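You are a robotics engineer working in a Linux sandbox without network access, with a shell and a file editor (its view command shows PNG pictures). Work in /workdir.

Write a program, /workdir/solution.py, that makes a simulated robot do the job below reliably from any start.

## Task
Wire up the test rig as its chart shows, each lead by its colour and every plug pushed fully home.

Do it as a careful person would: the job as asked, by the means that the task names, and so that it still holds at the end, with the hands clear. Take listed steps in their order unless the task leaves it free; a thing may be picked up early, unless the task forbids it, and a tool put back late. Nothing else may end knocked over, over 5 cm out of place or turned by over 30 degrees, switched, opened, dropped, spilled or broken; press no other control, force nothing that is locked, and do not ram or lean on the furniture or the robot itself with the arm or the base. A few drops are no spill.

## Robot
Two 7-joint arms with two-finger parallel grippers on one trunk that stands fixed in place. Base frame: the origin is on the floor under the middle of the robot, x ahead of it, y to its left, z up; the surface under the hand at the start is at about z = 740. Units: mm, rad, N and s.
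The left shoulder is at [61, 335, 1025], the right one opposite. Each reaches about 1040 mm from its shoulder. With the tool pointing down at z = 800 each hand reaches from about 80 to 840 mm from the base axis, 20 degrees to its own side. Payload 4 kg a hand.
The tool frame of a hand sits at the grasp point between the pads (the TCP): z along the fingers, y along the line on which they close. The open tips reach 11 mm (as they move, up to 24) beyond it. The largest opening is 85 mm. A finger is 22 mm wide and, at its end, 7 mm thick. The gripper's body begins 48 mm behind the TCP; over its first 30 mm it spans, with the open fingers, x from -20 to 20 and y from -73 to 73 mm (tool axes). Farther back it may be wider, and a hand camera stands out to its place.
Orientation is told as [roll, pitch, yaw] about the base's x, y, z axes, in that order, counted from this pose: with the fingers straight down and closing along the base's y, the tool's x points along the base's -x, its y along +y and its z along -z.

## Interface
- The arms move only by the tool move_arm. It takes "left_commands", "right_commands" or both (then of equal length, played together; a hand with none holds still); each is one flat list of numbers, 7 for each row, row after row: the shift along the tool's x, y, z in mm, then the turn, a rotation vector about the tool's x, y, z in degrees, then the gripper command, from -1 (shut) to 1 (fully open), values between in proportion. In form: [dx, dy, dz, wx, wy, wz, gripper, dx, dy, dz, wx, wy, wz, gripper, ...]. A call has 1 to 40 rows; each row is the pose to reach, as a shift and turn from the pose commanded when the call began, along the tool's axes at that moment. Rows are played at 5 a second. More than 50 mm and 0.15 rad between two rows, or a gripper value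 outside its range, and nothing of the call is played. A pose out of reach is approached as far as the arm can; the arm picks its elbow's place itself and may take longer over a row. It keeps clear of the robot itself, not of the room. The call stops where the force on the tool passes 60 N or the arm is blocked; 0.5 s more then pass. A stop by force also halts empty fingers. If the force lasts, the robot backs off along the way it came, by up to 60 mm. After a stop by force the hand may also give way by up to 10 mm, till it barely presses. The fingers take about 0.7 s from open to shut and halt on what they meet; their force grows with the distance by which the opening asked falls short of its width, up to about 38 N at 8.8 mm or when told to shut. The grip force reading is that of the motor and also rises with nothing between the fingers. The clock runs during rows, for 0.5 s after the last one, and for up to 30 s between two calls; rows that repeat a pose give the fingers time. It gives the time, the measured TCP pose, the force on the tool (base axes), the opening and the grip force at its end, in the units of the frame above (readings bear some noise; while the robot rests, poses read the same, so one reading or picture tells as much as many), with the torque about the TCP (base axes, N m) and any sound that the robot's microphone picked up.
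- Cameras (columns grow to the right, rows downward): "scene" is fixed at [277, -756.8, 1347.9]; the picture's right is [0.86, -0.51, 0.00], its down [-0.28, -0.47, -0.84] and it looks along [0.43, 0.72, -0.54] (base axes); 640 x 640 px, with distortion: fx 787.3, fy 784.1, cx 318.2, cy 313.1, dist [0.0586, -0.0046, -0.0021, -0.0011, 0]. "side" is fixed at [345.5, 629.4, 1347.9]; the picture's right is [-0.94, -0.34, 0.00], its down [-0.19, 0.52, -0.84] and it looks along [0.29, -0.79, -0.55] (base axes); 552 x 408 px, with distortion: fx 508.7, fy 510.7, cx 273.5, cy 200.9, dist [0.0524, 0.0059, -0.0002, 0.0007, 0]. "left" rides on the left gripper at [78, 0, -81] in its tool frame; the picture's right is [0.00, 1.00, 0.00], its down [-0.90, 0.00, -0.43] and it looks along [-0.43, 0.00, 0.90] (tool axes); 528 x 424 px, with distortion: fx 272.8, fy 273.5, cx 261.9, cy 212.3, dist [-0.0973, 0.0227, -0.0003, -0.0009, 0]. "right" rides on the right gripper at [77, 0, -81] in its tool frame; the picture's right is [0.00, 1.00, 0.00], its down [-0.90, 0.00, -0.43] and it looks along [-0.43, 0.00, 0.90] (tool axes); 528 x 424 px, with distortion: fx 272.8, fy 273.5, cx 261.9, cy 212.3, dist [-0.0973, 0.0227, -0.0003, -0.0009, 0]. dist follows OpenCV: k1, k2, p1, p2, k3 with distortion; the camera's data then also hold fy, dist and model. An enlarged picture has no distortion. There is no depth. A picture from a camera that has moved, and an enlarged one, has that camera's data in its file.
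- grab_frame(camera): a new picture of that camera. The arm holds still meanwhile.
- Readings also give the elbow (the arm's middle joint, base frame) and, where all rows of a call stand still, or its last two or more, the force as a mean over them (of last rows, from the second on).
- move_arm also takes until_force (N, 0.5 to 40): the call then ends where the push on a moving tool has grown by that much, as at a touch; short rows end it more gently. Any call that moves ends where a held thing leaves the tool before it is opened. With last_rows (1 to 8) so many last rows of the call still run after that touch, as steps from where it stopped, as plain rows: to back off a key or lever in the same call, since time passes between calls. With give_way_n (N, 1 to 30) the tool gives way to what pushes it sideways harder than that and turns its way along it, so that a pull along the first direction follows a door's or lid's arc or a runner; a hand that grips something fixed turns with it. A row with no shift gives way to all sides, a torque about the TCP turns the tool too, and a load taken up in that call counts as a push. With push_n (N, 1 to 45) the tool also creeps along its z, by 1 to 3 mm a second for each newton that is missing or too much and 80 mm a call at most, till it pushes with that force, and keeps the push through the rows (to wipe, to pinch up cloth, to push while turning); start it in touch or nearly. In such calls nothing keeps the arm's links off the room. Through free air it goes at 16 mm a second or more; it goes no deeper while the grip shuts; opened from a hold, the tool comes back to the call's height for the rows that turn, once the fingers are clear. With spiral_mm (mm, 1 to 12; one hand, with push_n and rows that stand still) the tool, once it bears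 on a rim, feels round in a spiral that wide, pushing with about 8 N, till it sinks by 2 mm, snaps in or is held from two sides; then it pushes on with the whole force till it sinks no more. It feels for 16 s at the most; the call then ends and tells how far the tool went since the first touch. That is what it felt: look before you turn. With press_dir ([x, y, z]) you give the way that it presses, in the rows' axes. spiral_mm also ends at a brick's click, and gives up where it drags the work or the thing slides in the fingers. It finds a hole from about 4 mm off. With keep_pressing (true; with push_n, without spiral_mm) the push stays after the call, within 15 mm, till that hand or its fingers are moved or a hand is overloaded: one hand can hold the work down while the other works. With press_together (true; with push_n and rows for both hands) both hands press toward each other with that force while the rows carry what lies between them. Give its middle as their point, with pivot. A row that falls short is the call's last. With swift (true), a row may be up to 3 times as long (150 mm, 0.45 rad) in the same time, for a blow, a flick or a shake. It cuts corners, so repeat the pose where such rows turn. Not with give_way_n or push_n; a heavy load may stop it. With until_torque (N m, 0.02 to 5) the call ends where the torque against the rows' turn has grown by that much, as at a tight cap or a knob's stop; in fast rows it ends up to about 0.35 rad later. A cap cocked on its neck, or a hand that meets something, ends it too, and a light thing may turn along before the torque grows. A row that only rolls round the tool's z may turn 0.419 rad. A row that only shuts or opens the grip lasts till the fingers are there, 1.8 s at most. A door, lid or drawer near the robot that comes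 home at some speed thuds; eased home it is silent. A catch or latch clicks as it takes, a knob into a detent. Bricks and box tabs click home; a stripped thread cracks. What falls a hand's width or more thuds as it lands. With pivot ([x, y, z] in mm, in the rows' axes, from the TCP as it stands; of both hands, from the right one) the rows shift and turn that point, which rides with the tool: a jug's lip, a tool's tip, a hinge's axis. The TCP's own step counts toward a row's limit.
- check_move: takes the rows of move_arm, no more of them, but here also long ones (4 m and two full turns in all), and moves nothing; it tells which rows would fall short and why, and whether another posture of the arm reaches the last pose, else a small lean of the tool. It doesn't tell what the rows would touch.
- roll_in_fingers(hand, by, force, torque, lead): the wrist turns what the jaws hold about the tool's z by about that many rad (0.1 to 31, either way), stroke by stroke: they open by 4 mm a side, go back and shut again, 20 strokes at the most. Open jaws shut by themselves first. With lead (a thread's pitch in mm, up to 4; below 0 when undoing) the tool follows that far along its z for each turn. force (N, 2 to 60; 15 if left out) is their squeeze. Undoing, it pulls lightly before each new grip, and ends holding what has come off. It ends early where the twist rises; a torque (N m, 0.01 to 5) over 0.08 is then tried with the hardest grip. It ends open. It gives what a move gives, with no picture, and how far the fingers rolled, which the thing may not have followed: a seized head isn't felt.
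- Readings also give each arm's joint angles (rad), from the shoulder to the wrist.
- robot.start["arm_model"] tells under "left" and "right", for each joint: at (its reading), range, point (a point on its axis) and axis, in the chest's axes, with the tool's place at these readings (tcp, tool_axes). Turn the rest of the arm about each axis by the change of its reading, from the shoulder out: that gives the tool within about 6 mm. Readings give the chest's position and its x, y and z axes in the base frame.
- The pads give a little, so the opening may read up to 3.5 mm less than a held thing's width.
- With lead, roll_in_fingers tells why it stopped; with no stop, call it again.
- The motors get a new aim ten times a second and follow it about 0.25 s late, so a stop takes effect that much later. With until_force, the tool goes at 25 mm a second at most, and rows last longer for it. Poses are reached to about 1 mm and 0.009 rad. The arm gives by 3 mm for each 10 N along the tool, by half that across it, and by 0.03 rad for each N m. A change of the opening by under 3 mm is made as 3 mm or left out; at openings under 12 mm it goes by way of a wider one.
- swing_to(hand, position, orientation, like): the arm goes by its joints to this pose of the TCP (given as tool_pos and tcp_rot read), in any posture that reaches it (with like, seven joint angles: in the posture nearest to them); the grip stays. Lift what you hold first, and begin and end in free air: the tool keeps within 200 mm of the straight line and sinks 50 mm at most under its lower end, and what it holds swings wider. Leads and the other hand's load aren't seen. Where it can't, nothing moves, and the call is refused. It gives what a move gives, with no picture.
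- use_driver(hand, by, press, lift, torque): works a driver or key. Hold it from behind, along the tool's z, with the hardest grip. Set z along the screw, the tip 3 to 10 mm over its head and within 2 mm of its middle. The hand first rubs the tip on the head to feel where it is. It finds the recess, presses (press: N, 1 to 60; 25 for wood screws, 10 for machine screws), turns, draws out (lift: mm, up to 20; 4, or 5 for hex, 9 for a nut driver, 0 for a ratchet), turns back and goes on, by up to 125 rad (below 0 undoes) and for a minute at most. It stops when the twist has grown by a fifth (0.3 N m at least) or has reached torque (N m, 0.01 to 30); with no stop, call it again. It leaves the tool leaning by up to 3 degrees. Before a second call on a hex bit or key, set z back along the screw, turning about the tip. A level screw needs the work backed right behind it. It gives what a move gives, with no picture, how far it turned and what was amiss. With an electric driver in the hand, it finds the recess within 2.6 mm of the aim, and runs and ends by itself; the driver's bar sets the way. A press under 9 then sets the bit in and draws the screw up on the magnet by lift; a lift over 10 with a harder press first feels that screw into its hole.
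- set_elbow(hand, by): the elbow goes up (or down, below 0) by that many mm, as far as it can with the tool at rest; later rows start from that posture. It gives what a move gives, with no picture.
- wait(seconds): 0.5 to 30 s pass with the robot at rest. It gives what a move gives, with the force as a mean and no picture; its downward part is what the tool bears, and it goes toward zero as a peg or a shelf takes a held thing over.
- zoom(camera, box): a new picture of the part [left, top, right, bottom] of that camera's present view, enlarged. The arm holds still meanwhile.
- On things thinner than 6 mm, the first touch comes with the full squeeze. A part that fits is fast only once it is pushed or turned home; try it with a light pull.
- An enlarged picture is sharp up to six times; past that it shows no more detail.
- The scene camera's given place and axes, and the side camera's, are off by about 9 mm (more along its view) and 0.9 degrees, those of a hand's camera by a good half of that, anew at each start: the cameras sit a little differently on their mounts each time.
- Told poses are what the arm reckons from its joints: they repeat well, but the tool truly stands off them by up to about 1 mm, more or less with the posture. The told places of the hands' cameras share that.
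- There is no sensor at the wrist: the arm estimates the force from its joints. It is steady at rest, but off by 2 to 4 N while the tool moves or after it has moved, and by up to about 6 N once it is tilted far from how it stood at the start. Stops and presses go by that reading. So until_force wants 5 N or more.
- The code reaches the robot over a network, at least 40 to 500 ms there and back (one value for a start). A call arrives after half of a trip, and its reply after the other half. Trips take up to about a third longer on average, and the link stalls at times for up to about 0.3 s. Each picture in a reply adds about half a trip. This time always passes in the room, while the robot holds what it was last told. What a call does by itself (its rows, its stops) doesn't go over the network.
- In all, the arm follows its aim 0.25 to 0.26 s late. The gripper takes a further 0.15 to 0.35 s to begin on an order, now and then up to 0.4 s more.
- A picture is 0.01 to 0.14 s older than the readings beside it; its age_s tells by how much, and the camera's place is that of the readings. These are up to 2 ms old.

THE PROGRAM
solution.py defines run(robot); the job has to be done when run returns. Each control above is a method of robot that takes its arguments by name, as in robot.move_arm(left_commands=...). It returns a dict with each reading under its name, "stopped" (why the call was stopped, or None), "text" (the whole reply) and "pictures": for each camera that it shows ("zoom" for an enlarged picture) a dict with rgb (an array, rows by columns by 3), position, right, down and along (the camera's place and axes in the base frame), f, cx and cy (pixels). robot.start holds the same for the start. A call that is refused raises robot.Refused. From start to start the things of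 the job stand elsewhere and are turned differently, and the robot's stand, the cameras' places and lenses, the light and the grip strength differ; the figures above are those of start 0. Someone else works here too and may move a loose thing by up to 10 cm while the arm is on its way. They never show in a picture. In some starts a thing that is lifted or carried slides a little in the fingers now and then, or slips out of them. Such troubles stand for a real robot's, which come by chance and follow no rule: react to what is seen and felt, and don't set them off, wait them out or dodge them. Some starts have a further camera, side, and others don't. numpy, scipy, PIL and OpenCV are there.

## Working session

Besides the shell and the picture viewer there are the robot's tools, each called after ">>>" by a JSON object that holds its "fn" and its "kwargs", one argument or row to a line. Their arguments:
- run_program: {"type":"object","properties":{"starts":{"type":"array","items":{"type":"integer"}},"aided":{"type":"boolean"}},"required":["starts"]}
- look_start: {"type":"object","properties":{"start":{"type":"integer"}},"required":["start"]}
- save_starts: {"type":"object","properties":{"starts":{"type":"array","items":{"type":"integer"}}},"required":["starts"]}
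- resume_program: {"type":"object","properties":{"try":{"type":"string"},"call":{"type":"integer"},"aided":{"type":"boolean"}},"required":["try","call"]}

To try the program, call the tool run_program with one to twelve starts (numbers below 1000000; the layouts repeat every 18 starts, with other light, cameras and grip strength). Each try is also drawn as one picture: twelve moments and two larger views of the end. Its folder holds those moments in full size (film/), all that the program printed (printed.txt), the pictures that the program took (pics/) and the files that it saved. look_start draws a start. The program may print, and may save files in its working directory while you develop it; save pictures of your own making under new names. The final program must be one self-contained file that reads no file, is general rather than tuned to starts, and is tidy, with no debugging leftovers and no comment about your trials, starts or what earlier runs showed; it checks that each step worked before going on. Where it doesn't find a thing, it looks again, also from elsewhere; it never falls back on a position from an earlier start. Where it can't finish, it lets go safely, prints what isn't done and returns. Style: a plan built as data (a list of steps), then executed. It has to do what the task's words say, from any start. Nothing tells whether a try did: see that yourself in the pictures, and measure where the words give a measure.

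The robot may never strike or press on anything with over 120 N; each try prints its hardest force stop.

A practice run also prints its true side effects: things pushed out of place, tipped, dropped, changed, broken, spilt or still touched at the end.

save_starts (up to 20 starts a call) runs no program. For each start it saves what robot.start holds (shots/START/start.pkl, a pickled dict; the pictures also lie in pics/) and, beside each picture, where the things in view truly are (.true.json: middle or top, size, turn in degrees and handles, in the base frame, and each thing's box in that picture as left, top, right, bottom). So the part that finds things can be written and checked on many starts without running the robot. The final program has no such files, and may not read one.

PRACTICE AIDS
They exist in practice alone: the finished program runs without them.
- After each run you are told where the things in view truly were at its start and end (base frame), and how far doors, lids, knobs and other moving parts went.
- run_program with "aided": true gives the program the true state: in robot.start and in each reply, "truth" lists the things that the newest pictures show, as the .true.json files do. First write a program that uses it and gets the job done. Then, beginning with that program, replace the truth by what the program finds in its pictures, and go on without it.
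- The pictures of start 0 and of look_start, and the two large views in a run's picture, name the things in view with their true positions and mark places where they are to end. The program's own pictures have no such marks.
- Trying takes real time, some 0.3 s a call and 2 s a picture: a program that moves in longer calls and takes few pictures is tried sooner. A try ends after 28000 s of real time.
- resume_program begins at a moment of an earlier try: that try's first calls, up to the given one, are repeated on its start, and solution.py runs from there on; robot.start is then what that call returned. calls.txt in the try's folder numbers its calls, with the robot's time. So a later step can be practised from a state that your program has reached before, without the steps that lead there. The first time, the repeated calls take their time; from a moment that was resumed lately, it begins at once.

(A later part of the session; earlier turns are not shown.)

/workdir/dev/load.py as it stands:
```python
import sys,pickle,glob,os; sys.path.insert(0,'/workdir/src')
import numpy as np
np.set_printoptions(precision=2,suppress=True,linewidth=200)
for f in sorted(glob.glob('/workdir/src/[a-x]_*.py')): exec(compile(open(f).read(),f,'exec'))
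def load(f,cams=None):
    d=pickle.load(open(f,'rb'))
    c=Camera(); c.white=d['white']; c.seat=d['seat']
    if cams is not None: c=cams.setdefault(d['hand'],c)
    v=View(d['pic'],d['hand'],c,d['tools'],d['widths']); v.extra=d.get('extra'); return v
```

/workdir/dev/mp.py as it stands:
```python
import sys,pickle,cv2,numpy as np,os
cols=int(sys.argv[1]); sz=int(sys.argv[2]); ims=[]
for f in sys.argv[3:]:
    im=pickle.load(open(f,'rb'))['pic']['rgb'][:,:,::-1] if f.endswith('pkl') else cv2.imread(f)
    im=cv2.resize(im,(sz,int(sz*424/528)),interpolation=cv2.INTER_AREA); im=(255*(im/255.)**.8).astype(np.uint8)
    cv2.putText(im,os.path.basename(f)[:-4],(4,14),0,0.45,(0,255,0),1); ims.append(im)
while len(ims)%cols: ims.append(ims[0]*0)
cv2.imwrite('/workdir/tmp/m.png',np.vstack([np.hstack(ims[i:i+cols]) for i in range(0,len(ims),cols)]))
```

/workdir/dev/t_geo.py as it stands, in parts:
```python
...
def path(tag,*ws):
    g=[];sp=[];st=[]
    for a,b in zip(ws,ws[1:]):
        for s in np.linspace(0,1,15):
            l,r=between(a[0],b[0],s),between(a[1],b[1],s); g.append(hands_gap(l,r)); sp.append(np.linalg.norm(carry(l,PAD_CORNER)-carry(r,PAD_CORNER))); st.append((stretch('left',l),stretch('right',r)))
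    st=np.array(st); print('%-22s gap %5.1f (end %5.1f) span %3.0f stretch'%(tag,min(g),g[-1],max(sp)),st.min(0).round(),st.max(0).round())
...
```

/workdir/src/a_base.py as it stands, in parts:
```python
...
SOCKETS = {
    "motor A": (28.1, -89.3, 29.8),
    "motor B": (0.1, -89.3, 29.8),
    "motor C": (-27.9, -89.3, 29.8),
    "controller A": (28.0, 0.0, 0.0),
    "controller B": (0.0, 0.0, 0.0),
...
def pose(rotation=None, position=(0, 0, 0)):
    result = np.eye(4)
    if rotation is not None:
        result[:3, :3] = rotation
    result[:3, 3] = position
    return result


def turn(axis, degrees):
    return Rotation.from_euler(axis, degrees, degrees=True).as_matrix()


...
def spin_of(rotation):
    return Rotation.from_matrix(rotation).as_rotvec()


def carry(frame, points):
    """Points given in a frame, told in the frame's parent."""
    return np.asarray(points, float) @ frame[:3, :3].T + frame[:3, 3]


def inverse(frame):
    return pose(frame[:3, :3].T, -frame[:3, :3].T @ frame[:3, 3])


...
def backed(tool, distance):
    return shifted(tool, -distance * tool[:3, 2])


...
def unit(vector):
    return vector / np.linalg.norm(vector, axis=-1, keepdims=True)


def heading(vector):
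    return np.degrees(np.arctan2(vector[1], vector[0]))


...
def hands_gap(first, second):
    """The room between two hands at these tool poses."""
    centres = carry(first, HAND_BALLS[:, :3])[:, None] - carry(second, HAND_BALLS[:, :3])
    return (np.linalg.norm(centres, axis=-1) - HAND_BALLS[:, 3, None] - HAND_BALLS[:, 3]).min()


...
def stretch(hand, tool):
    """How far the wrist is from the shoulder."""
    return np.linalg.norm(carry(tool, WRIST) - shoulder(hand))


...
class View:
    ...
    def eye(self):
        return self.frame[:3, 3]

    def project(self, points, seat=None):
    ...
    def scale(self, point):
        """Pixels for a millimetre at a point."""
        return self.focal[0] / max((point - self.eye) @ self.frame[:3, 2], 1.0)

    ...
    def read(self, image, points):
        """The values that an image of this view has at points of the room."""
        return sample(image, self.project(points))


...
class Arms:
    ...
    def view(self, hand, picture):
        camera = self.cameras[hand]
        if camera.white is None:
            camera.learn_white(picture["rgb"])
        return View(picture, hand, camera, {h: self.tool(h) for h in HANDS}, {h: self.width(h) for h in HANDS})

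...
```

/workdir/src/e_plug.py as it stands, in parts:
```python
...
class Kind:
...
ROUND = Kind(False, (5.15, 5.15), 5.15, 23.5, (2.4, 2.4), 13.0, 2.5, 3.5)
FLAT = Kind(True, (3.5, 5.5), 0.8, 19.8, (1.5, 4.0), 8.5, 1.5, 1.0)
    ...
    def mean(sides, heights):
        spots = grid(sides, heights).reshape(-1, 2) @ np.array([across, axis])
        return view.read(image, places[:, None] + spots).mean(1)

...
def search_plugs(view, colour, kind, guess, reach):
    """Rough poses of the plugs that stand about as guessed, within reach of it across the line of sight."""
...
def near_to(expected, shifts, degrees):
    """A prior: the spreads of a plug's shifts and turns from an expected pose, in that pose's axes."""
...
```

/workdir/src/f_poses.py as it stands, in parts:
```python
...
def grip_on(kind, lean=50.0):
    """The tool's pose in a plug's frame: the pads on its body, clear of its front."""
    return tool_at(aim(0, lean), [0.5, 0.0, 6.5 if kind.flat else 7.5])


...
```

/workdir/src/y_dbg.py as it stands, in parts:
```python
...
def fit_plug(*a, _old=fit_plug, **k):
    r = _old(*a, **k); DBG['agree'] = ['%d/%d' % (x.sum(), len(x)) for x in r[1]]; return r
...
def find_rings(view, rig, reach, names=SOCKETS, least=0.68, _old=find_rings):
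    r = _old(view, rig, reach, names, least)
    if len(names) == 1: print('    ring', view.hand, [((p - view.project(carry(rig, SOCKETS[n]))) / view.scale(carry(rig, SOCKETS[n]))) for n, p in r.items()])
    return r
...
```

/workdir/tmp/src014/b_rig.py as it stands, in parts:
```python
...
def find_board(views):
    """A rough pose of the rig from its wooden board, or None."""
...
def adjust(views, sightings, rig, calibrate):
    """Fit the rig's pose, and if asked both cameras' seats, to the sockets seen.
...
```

View /workdir/tmp/m.png

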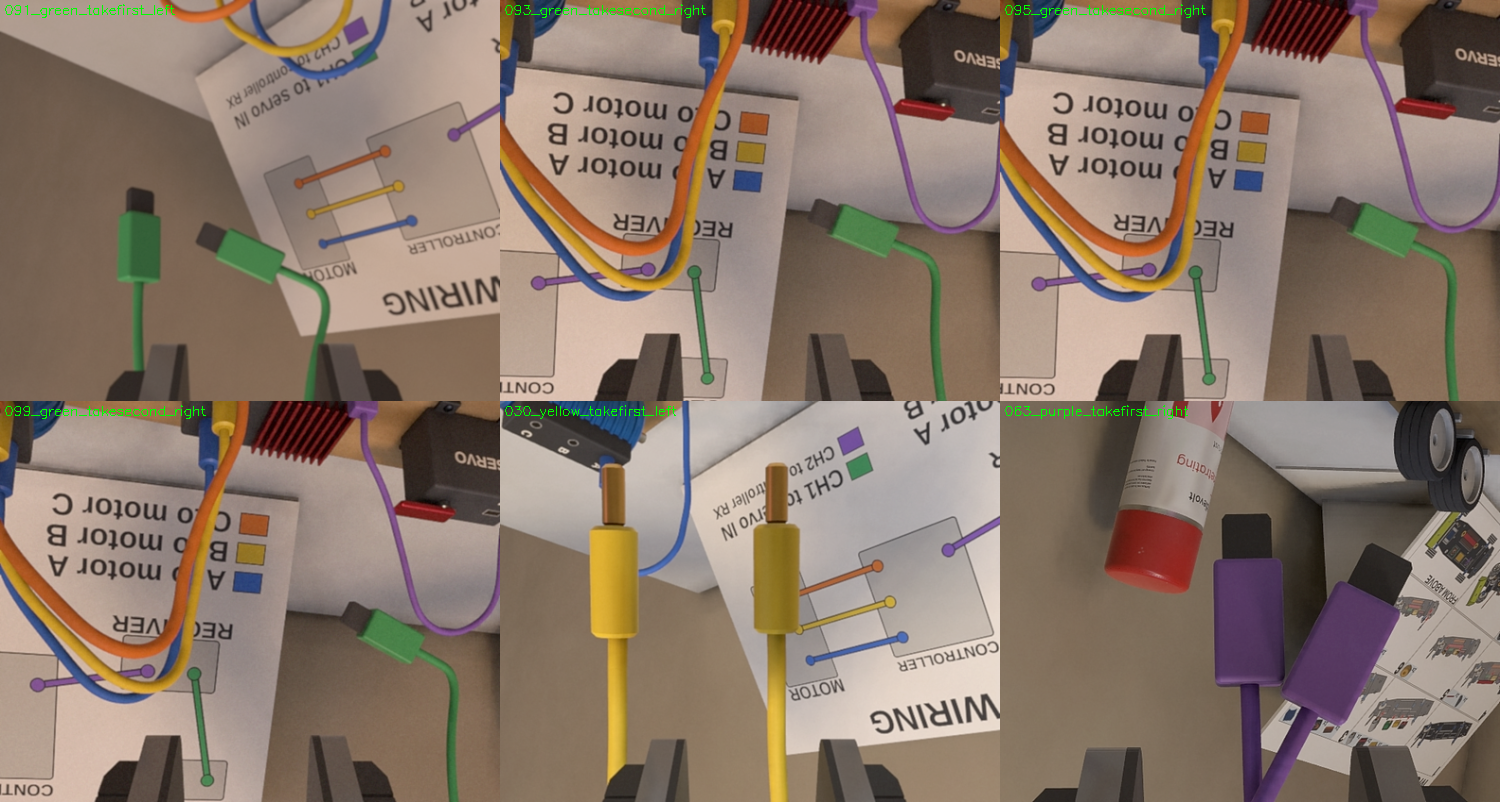

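```bash
cd /workdir/dev; cat > t_x.py <<'E'
exec(open('load.py').read())
for f in sorted(glob.glob('../runs/016_start7/*green_pluginR_right.pkl')):
    v=load(f); e=v.extra; T=v.tools['right']; held=e['held']['right']; seat=e['rig']@pose(None,SOCKETS['receiver CH1'])
    p=T@held
    print(os.path.basename(f), T[:3,3], v.tools['left'][:3,3], 'tip',carry(p,FLAT.tip)-seat[:3,3], np.degrees(spin_of(p[:3,:3]@seat[:3,:3].T)), hands_gap(*v.tools.values()), stretch('left',v.tools['left']))
E
python3 t_x.py; cd ..; python3 dev/mp.py 4 400 runs/016_start13/00[3-9]_*.pkl runs/016_start13/010_*.pkl runs/016_start7/09[789]_*.pkl runs/016_start7/110_*.pkl
```

```text
099_green_pluginR_right.pkl [566.2  60.4 820.5] [529.  200.8 860.6] tip [-0.23  3.11  8.27] [ 0.44 -0.08  0.13] 44.19556416436318 253.15195122004488
101_green_pluginR_right.pkl [566.   58.6 821.4] [529.1 200.8 860.7] tip [-0.27  3.05  9.01] [0.32 0.07 0.21] 46.981104216136586 253.254673834926
103_green_pluginR_right.pkl [565.9  58.8 821.1] [529.1 200.8 860.7] tip [-0.2   2.96  8.57] [0.46 0.14 0.35] 46.65730196984879 253.254673834926
110_green_pluginR_right.pkl [565.2  57.1 818.4] [531.9 200.9 862. ] tip [-0.46  0.32  5.72] [-0.02 -0.32 -0.04] 49.76159282220864 283.0370805386457
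```

View /workdir/tmp/m.png

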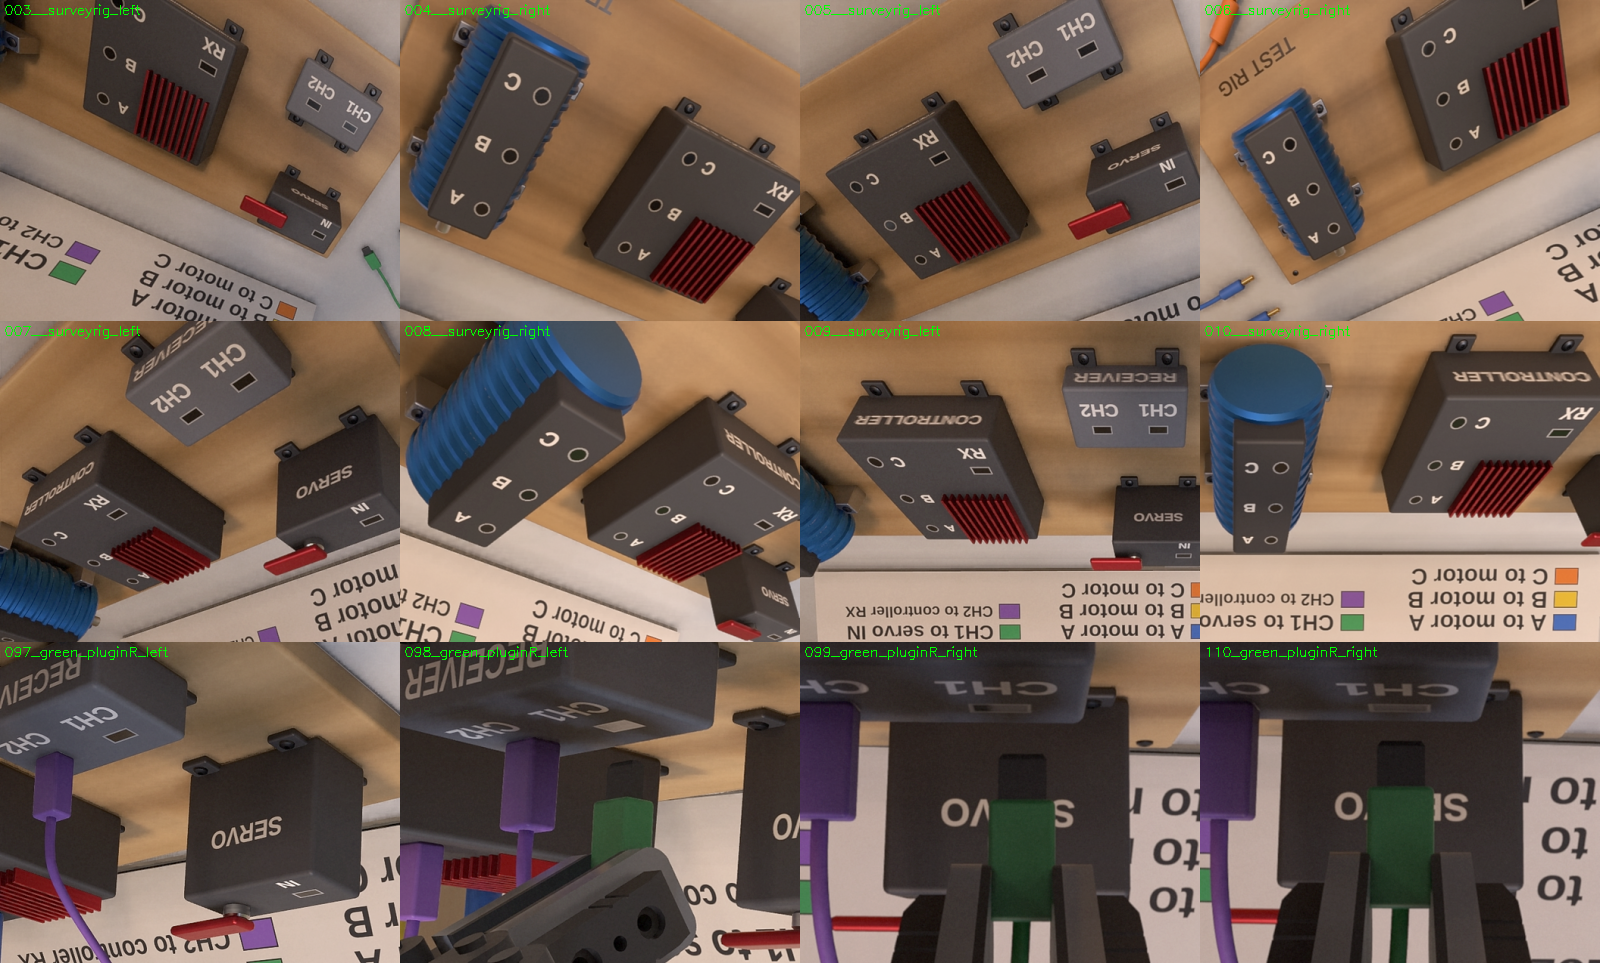

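```bash
cd /workdir; awk '$2>424 && $2<438' runs/016_start7/calls.txt; cp solution.py tmp/solution_016.py; cat > solution.py <<'E'
def run(robot):
    print(robot.start['text'])
    r=robot.wait(seconds=1.0); print(r['text'])
    r=robot.move_arm(right_commands=[0,-3,0,0,0,0,-1]*3); print(r['text'])
E
cat dev/t_rig3.py
```

```text
413 425.7 s move_arm
414 425.7 s zoom
415 425.8 s zoom
416 426.0 s zoom
417 426.1 s zoom
418 428.5 s move_arm
419 428.5 s zoom
420 429.8 s set_elbow
421 431.0 s move_arm
422 432.1 s move_arm
423 432.2 s zoom
424 432.2 s zoom
425 433.3 s move_arm
426 433.4 s zoom
427 433.5 s zoom
428 434.6 s move_arm
429 434.6 s zoom
430 434.7 s zoom
431 435.8 s move_arm
432 437.1 s move_arm
from load import *
import time
for d in sorted(glob.glob('/workdir/runs/014_start*')):
    cams={}; fs=sorted(glob.glob(d+'/*surveyrig*.pkl'))[:10]; V=[load(f,cams) for f in fs]
    old=load(sorted(glob.glob(d+'/*pluginR*.pkl'))[0]).extra['rig']; t=time.time()
    rig0=find_board(V[:2]); rig=fit_rig(V[2:],rig0,list(SOCKETS),True); t=time.time()-t
    S=[find_rings(v,rig,3.0) for v in V[2:]]; mi=adjust(V[2:],S,rig,False)[2]
    offs={'own':[], 'obs':[]}
    for f in sorted(glob.glob(d+'/*plugin[LR]*.pkl')):
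        v=load(f,cams); e=v.extra; hand='left' if 'pluginL' in f else 'right'; name=e['sockets'][hand]; P=carry(rig,SOCKETS[name])
        if np.linalg.norm(v.project(P+16*UP)-v.size/2)>120 or v.scale(P)<2.5 or np.linalg.norm((carry(v.tools[hand],PAD_CORNER)-P))>45: continue
        r=find_rings(v,rig,4.5,[name],.42)
        offs['own' if v.hand==hand else 'obs'].append(np.linalg.norm(r[name]-v.project(P))/v.scale(P) if r else np.nan)
    print(d[18:],rig[:3,3],old[:3,3],'n',[len(s) for s in S],'miss %.2f %.2f'%(np.median(mi),mi.max()),'t %.1f'%t,{k:'%.1f %.1f'%(np.mean(o),np.max(o)) for k,o in offs.items()})
```

>>> {"fn": "resume_program", "kwargs": {
  "try": "016_start7",
  "call": 428,
  "aided": true
}}

```text
start 7: the program ran to its end; ended at 437 s after 2 calls; force stops 0; side effects: rig green a is still touched; rig green b is still touched; picture: runs/017_start7/film.png
truly, at the start (base frame, mm): blue lead middle [752.0, -362.0, 743.0]; blue plug middle [753.0, -284.0, 745.0], turned -16.0 degrees; blue plug middle [793.0, -295.0, 745.0], turned -16.0 degrees; yellow lead middle [492.0, -306.0, 743.0]; yellow plug middle [471.0, -231.0, 745.0], turned 0.0 degrees; yellow plug middle [513.0, -231.0, 745.0], turned 1.0 degrees; orange lead middle [492.0, -378.0, 745.0]; orange plug middle [452.0, -310.0, 745.0], turned 16.0 degrees; orange plug middle [494.0, -300.0, 745.0], turned 13.0 degrees; green lead middle [639.0, 254.0, 742.0]; green plug middle [635.0, 180.0, 743.0], turned 14.0 degrees; green plug middle [675.0, 190.0, 743.0], turned 14.0 degrees; purple lead middle [410.0, 143.0, 742.0]; purple plug middle [429.0, 71.0, 743.0], turned 31.0 degrees; purple plug middle [465.0, 93.0, 743.0], turned 31.0 degrees
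truly, at the end (base frame, mm): blue lead middle [645.0, -131.0, 880.0]; blue plug middle [643.0, -184.0, 824.0], turned 18.0 degrees; blue plug middle [643.0, -95.0, 794.0], turned 59.0 degrees; yellow lead middle [617.0, -131.0, 880.0]; yellow plug middle [615.0, -184.0, 823.0], turned 3.0 degrees; yellow plug middle [615.0, -95.0, 793.0], turned 53.0 degrees; orange lead middle [578.0, -132.0, 880.0]; orange plug middle [587.0, -95.0, 794.0], turned -38.0 degrees; orange plug middle [587.0, -184.0, 824.0], turned -56.0 degrees; green lead middle [571.0, 124.0, 873.0]; green plug middle [540.0, 192.0, 837.0], turned -123.0 degrees; green plug middle [580.0, 56.0, 796.0], turned -89.0 degrees; purple lead middle [609.0, 7.0, 847.0]; purple plug middle [580.0, 26.0, 778.0], turned -89.0 degrees; purple plug middle [593.0, -41.0, 794.0], turned -90.0 degrees; wiring chart middle [824.0, -22.0, 873.0], turned -96.0 degrees
time_s: 434.6
left_tool_pos: [529.4, 200.7, 860.5]
left_tcp_rot: [-0.042, -0.984, -0.536]
left_ft_force: [0.8, 1.6, 0.9]
left_wrist_torque: [0.0, -0.03, -0.33]
left_grip_width: 10.7
left_gripper_force: 44.3
left_joint angles: [-0.862, 1.592, -1.562, 2.466, 2.494, 1.126, 1.881]
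left_elbow: [324.9, 657.1, 1022.0]
right_tool_pos: [565.8, 58.8, 821.2]
right_tcp_rot: [0.009, -0.972, -0.014]
right_ft_force: [0.6, 1.7, -1.1]
right_wrist_torque: [-0.04, -0.01, -0.04]
right_grip_width: 11.3
right_gripper_force: 43.8
right_joint angles: [0.374, 1.323, -1.129, 1.775, 2.218, 1.655, 0.906]
right_elbow: [442.1, -190.1, 1134.0]
right joints allow a turn about the tool's z of: [4.363, -2.443]
chest position: [-0.0, -0.1, 1024.8]
chest axes: [[1.0, 0.0, 0.0], [0.0, 1.0, 0.0], [0.0, 0.0, 1.0]]
time_s: 436.1
left_tool_pos: [529.4, 200.7, 860.5]
left_tcp_rot: [-0.042, -0.984, -0.536]
left_ft_force: [0.9, 1.6, 0.9]
left_mean force: [0.87, 1.67, 0.94]
left_wrist_torque: [0.0, -0.02, -0.34]
left_grip_width: 10.7
left_gripper_force: 44.6
left_joint angles: [-0.862, 1.592, -1.562, 2.466, 2.494, 1.126, 1.881]
left_elbow: [324.9, 657.1, 1022.0]
right_tool_pos: [565.8, 58.7, 821.2]
right_tcp_rot: [0.009, -0.972, -0.014]
right_ft_force: [0.6, 1.8, -1.1]
right_mean force: [0.64, 1.78, -1.12]
right_wrist_torque: [-0.04, 0.0, -0.04]
right_grip_width: 11.3
right_gripper_force: 43.5
right_joint angles: [0.374, 1.323, -1.129, 1.775, 2.218, 1.655, 0.906]
right_elbow: [442.1, -190.1, 1134.0]
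chest position: [-0.0, -0.1, 1024.8]
chest axes: [[1.0, 0.0, 0.0], [0.0, 1.0, 0.0], [0.0, 0.0, 1.0]]
time_s: 437.3
left_tool_pos: [529.4, 200.7, 860.5]
left_tcp_rot: [-0.042, -0.984, -0.536]
left_ft_force: [0.9, 1.5, 0.9]
left_mean force: [0.86, 1.65, 0.93]
left_wrist_torque: [0.01, -0.01, -0.34]
left_grip_width: 10.7
left_gripper_force: 43.9
left_joint angles: [-0.862, 1.592, -1.562, 2.466, 2.494, 1.126, 1.881]
left_elbow: [324.9, 657.1, 1022.0]
right_tool_pos: [565.8, 55.9, 821.5]
right_tcp_rot: [0.009, -0.972, -0.014]
right_ft_force: [2.7, 1.4, -0.3]
right_mean force: [2.54, 1.53, -0.18]
right_wrist_torque: [0.01, 0.21, 0.0]
right_grip_width: 11.3
right_gripper_force: 43.6
right_joint angles: [0.368, 1.319, -1.127, 1.784, 2.218, 1.655, 0.902]
right_elbow: [441.9, -192.0, 1135.0]
right joints allow a turn about the tool's z of: [4.363, -2.443]
chest position: [-0.0, -0.1, 1024.8]
chest axes: [[1.0, 0.0, 0.0], [0.0, 1.0, 0.0], [0.0, 0.0, 1.0]]
```

```bash
cd /workdir/dev; cat > t_rig4.py <<'E'
from load import *
d='/workdir/runs/016_start13'
for sl in (slice(0,10),slice(10,20)):
    cams={}; fs=sorted(glob.glob(d+'/*surveyrig*.pkl'))[sl]; V=[load(f,cams) for f in fs]
    for c in cams.values(): c.seat=np.eye(4)
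    rig=find_board(V[:2]); print(rig[:3,3],heading(rig[:3,0])); views=V[2:]
    true=pose(None,[715,-95,789.2])
    for reach in (16.0,6.0,3.0):
        S=[find_rings(v,rig,reach) for v in views]
        print(reach,[len(s) for s in S])
        if reach==16:
            for v,s in zip(views,S): print('  ',v.hand,[(n[-4:],((p-v.project(carry(rig,SOCKETS[n])))/v.scale(carry(rig,SOCKETS[n]))).round().astype(int).tolist()) for n,p in s.items()])
        rig,seats,mi=adjust(views,S,rig,True)
        for v in views: v.camera.seat=seats[v.hand]
        print(rig[:3,3],heading(rig[:3,0]),np.median(mi),mi.max(),[(s[:3,3],np.degrees(spin_of(s[:3,:3]))) for s in seats.values()])
E
python3 t_rig4.py
```

```text
[ 718.  -111.   789.2] 0.0
16.0 [3, 7, 4, 0, 3, 7, 4, 4]
   left [('er A', [4, 2]), ('er B', [4, 0]), ('r RX', [7, 1])]
   right [('or A', [14, 0]), ('or B', [14, -1]), ('or C', [14, -1]), ('er A', [14, -1]), ('er B', [14, -1]), ('er C', [14, -1]), ('r RX', [14, -1])]
   left [('er A', [1, -6]), ('er B', [0, -7]), ('er C', [-2, -8]), ('r RX', [1, -9])]
   right []
   left [('er C', [-3, -5]), ('r RX', [-1, -6]), (' CH2', [2, -9])]
   right [('or A', [13, -1]), ('or B', [13, -1]), ('or C', [12, 0]), ('er A', [12, -1]), ('er B', [11, -1]), ('er C', [11, -1]), ('r RX', [10, -1])]
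   left [('er A', [3, 0]), ('er B', [2, -1]), ('er C', [1, -2]), ('r RX', [4, -2])]
   right [('er A', [16, -7]), ('er B', [16, -7]), ('er C', [16, -8]), ('r RX', [17, -8])]
[715.93 -95.77 791.59] 0.2144519112998739 0.5239313755868791 1.2825860191304053 [(array([ 3.44, -4.81,  8.72]), array([-0.84,  0.23, -0.29])), (array([-2.02,  7.05,  2.55]), array([0.22, 0.58, 0.4 ]))]
6.0 [6, 7, 7, 6, 5, 7, 7, 7]
[715.77 -96.35 791.41] 0.206420652817735 0.5934736132748454 1.2875832777358793 [(array([ 2.46, -4.05,  7.75]), array([-0.81,  0.38, -0.03])), (array([-1.65,  6.84,  1.77]), array([0.19, 0.41, 0.21]))]
3.0 [6, 7, 7, 6, 5, 7, 7, 7]
[715.78 -96.34 791.41] 0.20782965019085733 0.6097283614767433 1.2781580124566208 [(array([ 2.47, -4.03,  7.75]), array([-0.8 ,  0.38, -0.04])), (array([-1.63,  6.86,  1.74]), array([0.19, 0.41, 0.2 ]))]
[ 718.  -111.   789.2] 0.0
16.0 [3, 7, 5, 0, 3, 7, 4, 4]
   left [('er A', [4, 2]), ('er B', [4, 0]), ('r RX', [7, 1])]
   right [('or A', [14, 0]), ('or B', [14, -1]), ('or C', [14, -1]), ('er A', [14, -1]), ('er B', [14, -1]), ('er C', [14, -1]), ('r RX', [14, -1])]
   left [('er A', [1, -6]), ('er B', [0, -7]), ('er C', [-2, -8]), ('r RX', [1, -9]), (' CH2', [4, -12])]
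   right []
   left [('er C', [-4, -5]), ('r RX', [-1, -6]), (' CH2', [2, -9])]
   right [('or A', [13, -1]), ('or B', [13, 0]), ('or C', [13, 0]), ('er A', [12, -1]), ('er B', [12, -1]), ('er C', [11, -1]), ('r RX', [11, -1])]
   left [('er A', [3, 0]), ('er B', [2, -1]), ('er C', [1, -2]), ('r RX', [4, -2])]
   right [('er A', [16, -7]), ('er B', [16, -8]), ('er C', [16, -8]), ('r RX', [17, -8])]
[715.77 -95.7  791.  ] 0.24729673458056237 0.6216457033459988 1.4772418295807621 [(array([ 3.25, -4.45,  8.76]), array([-0.7 ,  0.28, -0.17])), (array([-2.35,  7.03,  2.82]), array([0.34, 0.6 , 0.48]))]
6.0 [6, 7, 7, 7, 5, 7, 7, 7]
[715.42 -96.32 790.72] 0.14964894714152188 0.5451883242062887 1.592607860282765 [(array([ 2.87, -4.28,  8.08]), array([-0.72,  0.28, -0.01])), (array([-1.41,  6.46,  1.7 ]), array([0.25, 0.35, 0.21]))]
3.0 [6, 7, 7, 7, 5, 7, 7, 7]
[715.42 -96.32 790.71] 0.14823294313747173 0.5646200635219369 1.6105225046547633 [(array([ 2.87, -4.29,  8.09]), array([-0.72,  0.27, -0.01])), (array([-1.4 ,  6.45,  1.7 ]), array([0.25, 0.35, 0.21]))]
```

```bash
cd /workdir/dev; cat > t_rig5.py <<'E'
from load import *
import time,re
for d in sorted(glob.glob('/workdir/runs/016_start*'))+['/workdir/runs/014_start%d'%k for k in (4,6,8)]:
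    fs=sorted(glob.glob(d+'/*surveyrig*.pkl'))[:10]
    for R in (16.0,23.0):
        cams={}; V=[load(f,cams) for f in fs]
        for c in cams.values(): c.seat=np.eye(4)
        t=time.time(); rig0=rig=find_board(V[:2]); views=V[2:]; out=[]
        for reach in (R,6.0,3.0):
            S=[find_rings(v,rig,reach) for v in views]; out.append(sum(len(s) for s in S))
            rig,seats,mi=adjust(views,S,rig,True)
            for v in views: v.camera.seat=seats[v.hand]
        print(d[14:],R,(rig0-rig)[:2,3],rig[:3,3],out,'%.2f %.2f t%.1f'%(np.median(mi),mi.max(),time.time()-t),[s[:3,3].round(1) for s in seats.values()])
E
python3 t_rig5.py; cd ..; python3 dev/mp.py 2 640 runs/016_start13/00[12]_*.pkl
```

```text
016_start0 16.0 [-1.76 -6.59] [664.76 -95.41 788.88] [52, 52, 52] 0.23 0.40 t1.2 [array([4.4, 7.5, 4.7]), array([ 0.8, -0.9, -5.5])]
016_start0 23.0 [-1.76 -6.59] [664.76 -95.41 788.88] [52, 52, 52] 0.23 0.40 t1.5 [array([4.4, 7.5, 4.7]), array([ 0.8, -0.9, -5.5])]
016_start1 16.0 [ 1.23 -8.54] [715.77 -45.46 788.34] [51, 52, 52] 0.16 0.41 t1.2 [array([ 2.1,  0.1, -5.6]), array([-1.4,  0.2, -3.6])]
016_start1 23.0 [ 1.23 -8.54] [715.77 -45.46 788.34] [51, 52, 52] 0.16 0.41 t1.5 [array([ 2.1,  0.1, -5.6]), array([-1.4,  0.2, -3.6])]
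016_start12 16.0 [-0.86 -2.28] [613.86   4.28 789.7 ] [54, 54, 54] 0.40 1.47 t1.1 [array([-2.2,  6.2,  4.5]), array([-6.4,  2.6, -8.2])]
016_start12 23.0 [-0.86 -2.28] [613.86   4.28 789.7 ] [54, 54, 54] 0.40 1.47 t1.5 [array([-2.2,  6.2,  4.5]), array([-6.4,  2.6, -8.2])]
016_start13 16.0 [  2.22 -14.66] [715.78 -96.34 791.41] [32, 52, 52] 0.61 1.28 t1.1 [array([ 2.5, -4. ,  7.8]), array([-1.6,  6.9,  1.7])]
016_start13 23.0 [  2.23 -14.65] [715.77 -96.35 791.41] [41, 52, 52] 0.61 1.28 t1.5 [array([ 2.5, -4. ,  7.8]), array([-1.6,  6.9,  1.7])]
016_start14 16.0 [-0.55 -5.58] [ 614.55 -145.42  788.92] [48, 52, 52] 0.15 0.50 t1.1 [array([-0.9,  3.6, -2.5]), array([1.7, 1.4, 3.1])]
016_start14 23.0 [-0.55 -5.58] [ 614.55 -145.42  788.92] [48, 52, 52] 0.15 0.50 t1.5 [array([-0.9,  3.6, -2.5]), array([1.7, 1.4, 3.1])]
016_start16 16.0 [ 4.   -9.98] [616.     4.98 789.28] [48, 48, 48] 0.13 0.32 t1.1 [array([-2.5, -2.1,  2.3]), array([-1.4,  1.5, -1.7])]
016_start16 23.0 [ 4.   -9.98] [616.     4.98 789.28] [48, 48, 48] 0.13 0.32 t1.5 [array([-2.5, -2.1,  2.3]), array([-1.4,  1.5, -1.7])]
016_start2 16.0 [  7.37 -14.64] [664.63 -45.36 789.99] [49, 52, 52] 0.24 1.05 t1.2 [array([ 7. , -3.7, -9.2]), array([ 3. ,  1.3, -8.5])]
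016_start2 23.0 [  7.37 -14.64] [664.63 -45.36 789.99] [49, 52, 52] 0.24 1.05 t1.7 [array([ 7. , -3.7, -9.2]), array([ 3. ,  1.3, -8.5])]
016_start3 16.0 [-0.11 -4.05] [664.11 -44.95 789.11] [52, 53, 53] 0.35 1.13 t1.1 [array([-1.4,  6.1,  1.2]), array([-5.7, -2.7, -4.9])]
016_start3 23.0 [-0.11 -4.05] [664.11 -44.95 789.11] [52, 53, 53] 0.35 1.13 t1.6 [array([-1.4,  6.1,  1.2]), array([-5.7, -2.7, -4.9])]
016_start5 16.0 [ 3.88 -2.57] [665.7  -94.72 789.47] [52, 51, 52] 0.25 0.82 t1.1 [array([ 5.5, -1.4, -0.6]), array([-0.8, -1.9, -6.5])]
016_start5 23.0 [ 3.88 -2.57] [665.7  -94.72 789.47] [52, 51, 52] 0.25 0.82 t1.5 [array([ 5.5, -1.4, -0.6]), array([-0.8, -1.9, -6.5])]
016_start7 16.0 [ 4.47 -3.18] [614.53 -95.82 788.71] [41, 54, 54] 0.16 0.85 t1.1 [array([ 2.5, -7.4, -6.4]), array([  0.9,   4.4, -12.3])]
016_start7 23.0 [ 4.47 -3.18] [614.53 -95.82 788.71] [41, 54, 54] 0.16 0.85 t1.6 [array([ 2.5, -7.4, -6.4]), array([  0.9,   4.4, -12.3])]
014_start4 16.0 [6.56 0.93] [664.44 -45.93 789.21] [51, 51, 51] 0.25 0.65 t1.2 [array([ 0.9,  2. , -0.6]), array([-11.5,  -3.8,   2.7])]
014_start4 23.0 [6.56 0.93] [664.44 -45.93 789.21] [51, 51, 51] 0.25 0.65 t1.6 [array([ 0.9,  2. , -0.6]), array([-11.5,  -3.8,   2.7])]
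014_start6 16.0 [ 1.89 -3.23] [664.11   4.23 789.56] [48, 50, 50] 0.19 0.66 t1.1 [array([-6.6, -8.2, -6.7]), array([-1. ,  4.7, 10.2])]
014_start6 23.0 [ 1.89 -3.23] [664.11   4.23 789.56] [48, 50, 50] 0.19 0.66 t1.6 [array([-6.6, -8.2, -6.7]), array([-1. ,  4.7, 10.2])]
014_start8 16.0 [ 3.92 -1.83] [615.08   4.83 789.27] [50, 51, 51] 0.36 0.74 t1.2 [array([ 1.9,  1.7, -6.8]), array([0.1, 3.1, 7.7])]
014_start8 23.0 [ 3.92 -1.83] [615.08   4.83 789.27] [50, 51, 51] 0.36 0.74 t1.6 [array([ 1.9,  1.7, -6.8]), array([0.1, 3.1, 7.7])]
```

View /workdir/tmp/m.png

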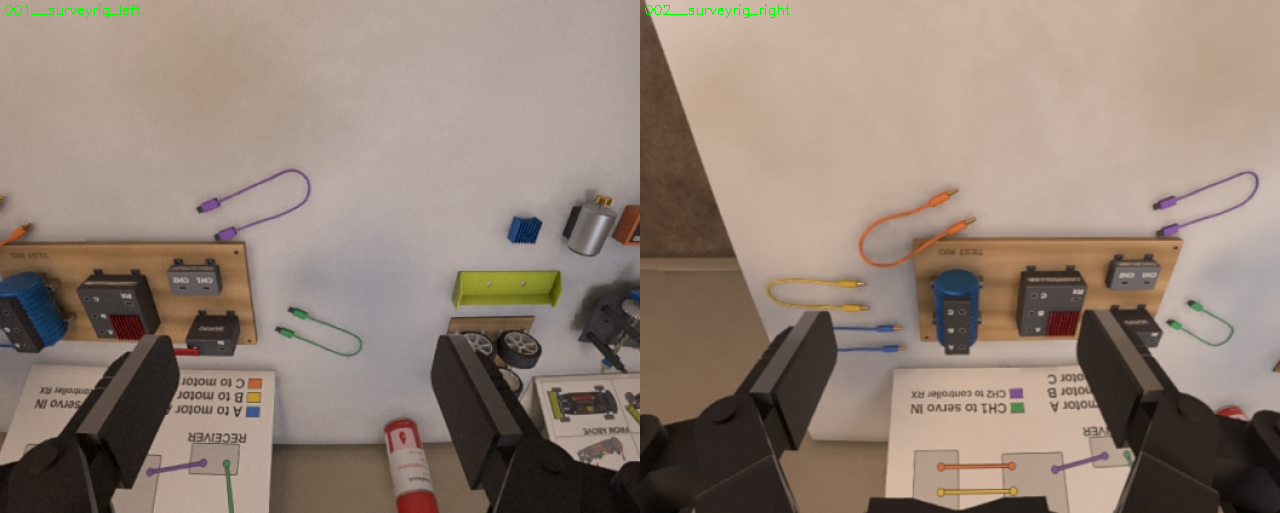

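```bash
cd /workdir/dev; cat > t_fp.py <<'E'
from load import *
import time,re,multiprocessing as mp
def cases():
    out=[]
    for d in sorted(glob.glob('/workdir/runs/01[46]_start*')):
        prev=None
        for f in sorted(glob.glob(d+'/*.pkl')):
            key=os.path.basename(f)[4:]
            if 'take' in key and 'stock' not in key and key!=prev: out.append(f)
            prev=key
    return out+['/workdir/runs/016_start16/095_green_takesecond_right.pkl','/workdir/runs/016_start16/099_green_takesecond_right.pkl']
def fp(view, colour, kind, guess, reach):
    starts = [rough @ pose(turn("z", twist)) for rough in search_plugs(view, colour, kind, guess, reach)
              for twist in ((-20, 20, -68, 68) if kind.flat else (0,))]
    fits = [fit_plug([view], colour, kind, start, near_to(start, 40.0, (15.0, 10.0, 20.0))) for start in starts]
    plugs = []
    for plug, (agree,) in sorted(fits, key=lambda fit: -fit[1][0].sum()):
        sight = unit(plug[:3, 3] - view.eye)
        if agree.sum() > 30 and all(np.linalg.norm(np.cross(sight, other[:3, 3] - view.eye)) > 7 for other,_ in plugs):
            plugs.append((plug,agree))
    return plugs
def one(f):
    v=load(f); c=v.extra['colour']; kind=FLAT if c in('green','purple') else ROUND
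    lean=50 if 'first' in f else 49 if kind.flat else 45
    g=backed(v.tools[v.hand],-75)@inverse(grip_on(kind,lean)); t=time.time()
    r=fp(v,c,kind,g,60); tr=[x[0] for x in v.extra['truth']]
    return f[14:],time.time()-t,[(min([np.linalg.norm(carry(p,[0,0,5.5])-x) for x in tr] or [99]),a.sum(),len(a),np.linalg.norm(p[:3,3]-v.eye)/np.linalg.norm(g[:3,3]-v.eye),np.degrees(np.arccos(p[2,2])),np.degrees(np.arccos(abs(unit(p[:3,3]-v.eye)@p[:3,2])))) for p,a in r]
if __name__=='__main__':
    R=mp.Pool(2).map(one,cases()); pickle.dump(R,open('/workdir/tmp/fp.pkl','wb'))
    good=np.array([x for _,_,r in R for x in r if x[0]<8]); print(len(R),'time',np.mean([t for _,t,_ in R]),'good',len(good)); print(np.percentile(np.c_[good,good[:,1]/good[:,2]],[0,1,3,10,50,97,100],axis=0))
    for f,t,r in R:
        if not r or any(x[0]>=8 and x[1]>42 for x in r) or all(x[0]>=8 or x[1]<=50 for x in r): print(f,*[np.round(x,1).tolist() for x in r])
E
OMP_NUM_THREADS=1 python3 t_fp.py
```

```text
214 time 0.4788664880199967 good 311
[[  0.17  41.92  71.     0.73   0.67  39.15   0.57]
 [  0.52  51.87  74.     0.8    1.14  51.03   0.64]
 [  0.66  69.83  76.3    0.92   2.18  56.14   0.77]
 [  0.92  82.2  103.     0.95   3.41  59.35   0.83]
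 [  2.03  95.55 105.     1.01   7.55  63.13   0.91]
 [  5.9  102.92 108.     1.21  24.77  80.55   0.96]
 [  7.52 104.35 110.     1.28  86.45  87.79   0.98]]
014_start1/015_blue_takefirst_left.pkl [1.6, 104.3, 110.0, 0.8, 11.2, 78.0] [8.8, 102.5, 107.0, 0.9, 4.9, 70.6]
014_start1/031_yellow_takefirst_left.pkl [13.2, 99.5, 106.0, 1.0, 4.6, 64.9] [14.7, 94.9, 104.0, 1.0, 6.6, 62.6]
014_start1/048_orange_takesecond_right.pkl [2.0, 89.3, 104.0, 1.0, 14.9, 57.3] [50.3, 42.3, 89.0, 1.4, 9.8, 81.0]
014_start12/032_yellow_takesecond_right.pkl [1.4, 93.0, 105.0, 1.0, 14.0, 63.2] [58.4, 49.3, 105.0, 0.8, 6.5, 79.4]
014_start13/113_green_takesecond_right.pkl [26.2, 94.1, 110.0, 1.1, 26.8, 87.7]
014_start13/118_green_takefirst_right.pkl [3.4, 91.8, 108.0, 1.0, 42.9, 83.6] [56.9, 47.8, 90.0, 0.7, 66.1, 11.0] [27.2, 40.0, 80.0, 1.1, 61.4, 25.0]
014_start13/121_green_takesecond_left.pkl [44.1, 44.1, 90.0, 0.8, 62.3, 9.9] [63.6, 37.9, 94.0, 1.3, 53.5, 36.5]
014_start13/131_green_takefirst_left.pkl [5.5, 64.2, 101.0, 1.0, 86.5, 57.0] [14.2, 47.3, 82.0, 1.0, 63.5, 15.2] [69.5, 30.3, 52.0, 1.3, 57.4, 88.4]
014_start13/137_green_takefirst_left.pkl [68.4, 75.4, 90.0, 0.6, 95.2, 5.7] [74.9, 36.9, 95.0, 1.4, 32.4, 44.4]
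014_start14/015_blue_takefirst_left.pkl [12.8, 102.8, 109.0, 0.7, 17.0, 80.1] [10.9, 102.6, 109.0, 0.7, 16.6, 79.8]
014_start14/018_blue_takesecond_right.pkl [2.2, 95.6, 104.0, 1.0, 14.8, 60.9] [98.4, 50.7, 101.0, 1.7, 10.6, 80.7]
014_start14/033_yellow_takesecond_right.pkl [1.3, 93.9, 104.0, 1.0, 13.9, 61.7] [30.4, 52.1, 95.0, 1.1, 42.5, 47.0]
014_start16/018_blue_takesecond_right.pkl [3.4, 91.0, 105.0, 1.0, 11.9, 62.8] [9.4, 43.5, 100.0, 1.2, 10.5, 79.2]
014_start2/018_blue_takesecond_right.pkl [2.1, 98.9, 104.0, 1.0, 14.0, 61.4] [45.6, 43.0, 67.0, 1.0, 30.8, 60.9]
014_start2/031_yellow_takefirst_left.pkl [4.7, 98.7, 105.0, 1.0, 6.8, 62.5] [4.1, 92.0, 105.0, 1.0, 9.0, 62.9] [134.3, 45.9, 76.0, 1.6, 8.8, 88.8]
014_start2/131_green_takesecond_right.pkl [1.6, 82.2, 97.0, 1.0, 49.0, 47.6] [14.1, 43.5, 109.0, 1.0, 23.5, 88.5]
014_start2/158_green_takefirst_right.pkl [2.6, 79.2, 95.0, 1.0, 44.1, 48.3] [69.4, 61.4, 81.0, 0.6, 94.2, 6.9]
014_start3/017_blue_takesecond_right.pkl [1.2, 93.4, 104.0, 1.0, 14.9, 60.8] [82.1, 47.5, 104.0, 1.6, 12.7, 78.8]
014_start4/035_yellow_takesecond_right.pkl [3.1, 85.2, 104.0, 1.0, 17.3, 60.1] [49.2, 46.5, 86.0, 1.5, 12.1, 81.0]
014_start6/015_blue_takefirst_left.pkl [2.7, 98.5, 106.0, 1.0, 9.6, 64.5] [8.1, 94.6, 108.0, 1.1, 10.1, 70.1]
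014_start6/017_blue_takesecond_right.pkl [3.3, 97.5, 105.0, 1.0, 10.8, 62.9] [67.2, 43.7, 89.0, 1.6, 13.6, 78.2]
014_start6/033_yellow_takesecond_right.pkl [1.3, 92.8, 104.0, 1.0, 13.0, 60.9] [14.8, 46.3, 86.0, 1.3, 46.1, 43.3]
014_start6/048_orange_takesecond_right.pkl [2.1, 96.6, 104.0, 1.0, 14.2, 56.4] [41.1, 46.0, 72.0, 1.0, 29.6, 61.5]
014_start7/088_purple_takefirst_right.pkl [4.4, 81.6, 97.0, 1.0, 44.4, 39.1] [103.6, 44.4, 109.0, 1.4, 35.7, 87.3]
014_start7/090_purple_takesecond_left.pkl [9.7, 73.2, 85.0, 1.1, 52.9, 25.7]
014_start8/017_blue_takesecond_right.pkl [3.9, 96.6, 104.0, 1.0, 12.9, 60.7] [69.6, 50.5, 98.0, 1.6, 20.5, 69.9]
016_start0/017_blue_takesecond_right.pkl [0.3, 100.1, 104.0, 1.0, 13.8, 60.0] [76.3, 49.0, 97.0, 1.6, 10.9, 80.8]
016_start1/032_yellow_takesecond_right.pkl [1.7, 89.4, 104.0, 1.0, 13.3, 62.4] [74.5, 51.1, 105.0, 1.6, 18.4, 72.4]
016_start13/025_blue_takefirst_left.pkl [3.4, 103.5, 107.0, 1.0, 3.6, 66.8] [2.7, 95.8, 106.0, 1.0, 3.1, 67.4] [58.6, 45.1, 84.0, 1.2, 43.7, 11.7]
016_start13/043_yellow_takesecond_right.pkl [3.5, 91.5, 104.0, 1.0, 14.7, 56.3] [60.8, 43.6, 91.0, 1.5, 13.8, 75.7]
016_start13/061_orange_takesecond_right.pkl [3.4, 88.0, 103.0, 1.0, 13.7, 56.2] [8.3, 62.6, 75.0, 1.2, 18.0, 73.4]
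016_start14/030_yellow_takefirst_left.pkl [2.6, 102.7, 110.0, 0.7, 16.3, 79.1] [3.7, 97.6, 109.0, 0.7, 20.1, 82.3] [177.9, 79.0, 112.0, 1.6, 6.8, 88.5]
016_start16/015_blue_takefirst_left.pkl [13.6, 97.4, 102.0, 1.3, 26.4, 51.9] [9.9, 87.3, 91.0, 1.3, 27.3, 50.5]
016_start16/018_blue_takesecond_right.pkl [3.5, 89.5, 105.0, 1.0, 12.0, 63.8] [28.1, 47.9, 106.0, 1.1, 12.3, 76.7]
016_start16/034_yellow_takesecond_right.pkl [2.5, 88.7, 104.0, 1.0, 14.4, 58.4] [48.8, 47.6, 104.0, 1.0, 13.8, 74.0]
016_start16/091_green_takefirst_left.pkl [1.2, 95.5, 106.0, 1.0, 5.1, 67.7] [53.5, 83.2, 90.0, 0.7, 71.2, 6.8]
016_start16/093_green_takesecond_right.pkl [54.6, 64.3, 89.0, 0.7, 102.9, 5.3]
016_start16/105_green_takesecond_right.pkl [9.8, 71.7, 109.0, 1.1, 16.4, 81.7]
016_start2/017_blue_takesecond_right.pkl [3.0, 100.3, 105.0, 1.0, 12.9, 62.6] [30.0, 44.4, 104.0, 1.1, 14.0, 74.9]
016_start2/032_yellow_takesecond_right.pkl [3.1, 96.2, 104.0, 1.0, 13.7, 60.4] [48.1, 43.4, 93.0, 1.4, 10.6, 80.0]
016_start3/015_blue_takefirst_left.pkl [9.3, 94.5, 102.0, 1.2, 19.1, 53.0] [9.1, 92.8, 99.0, 1.2, 19.4, 53.9]
016_start3/018_blue_takesecond_right.pkl [2.2, 95.4, 104.0, 1.0, 14.0, 61.4] [75.5, 42.8, 95.0, 1.6, 16.9, 74.2]
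016_start3/050_orange_takesecond_right.pkl [3.5, 92.9, 104.0, 1.0, 14.6, 59.8] [37.5, 53.1, 103.0, 1.4, 12.6, 77.7]
016_start16/095_green_takesecond_right.pkl [4.7, 87.9, 108.0, 1.1, 61.5, 87.4] [58.1, 76.1, 90.0, 0.8, 66.7, 6.2]
016_start16/099_green_takesecond_right.pkl [60.0, 75.4, 90.0, 0.8, 66.1, 6.5]
```

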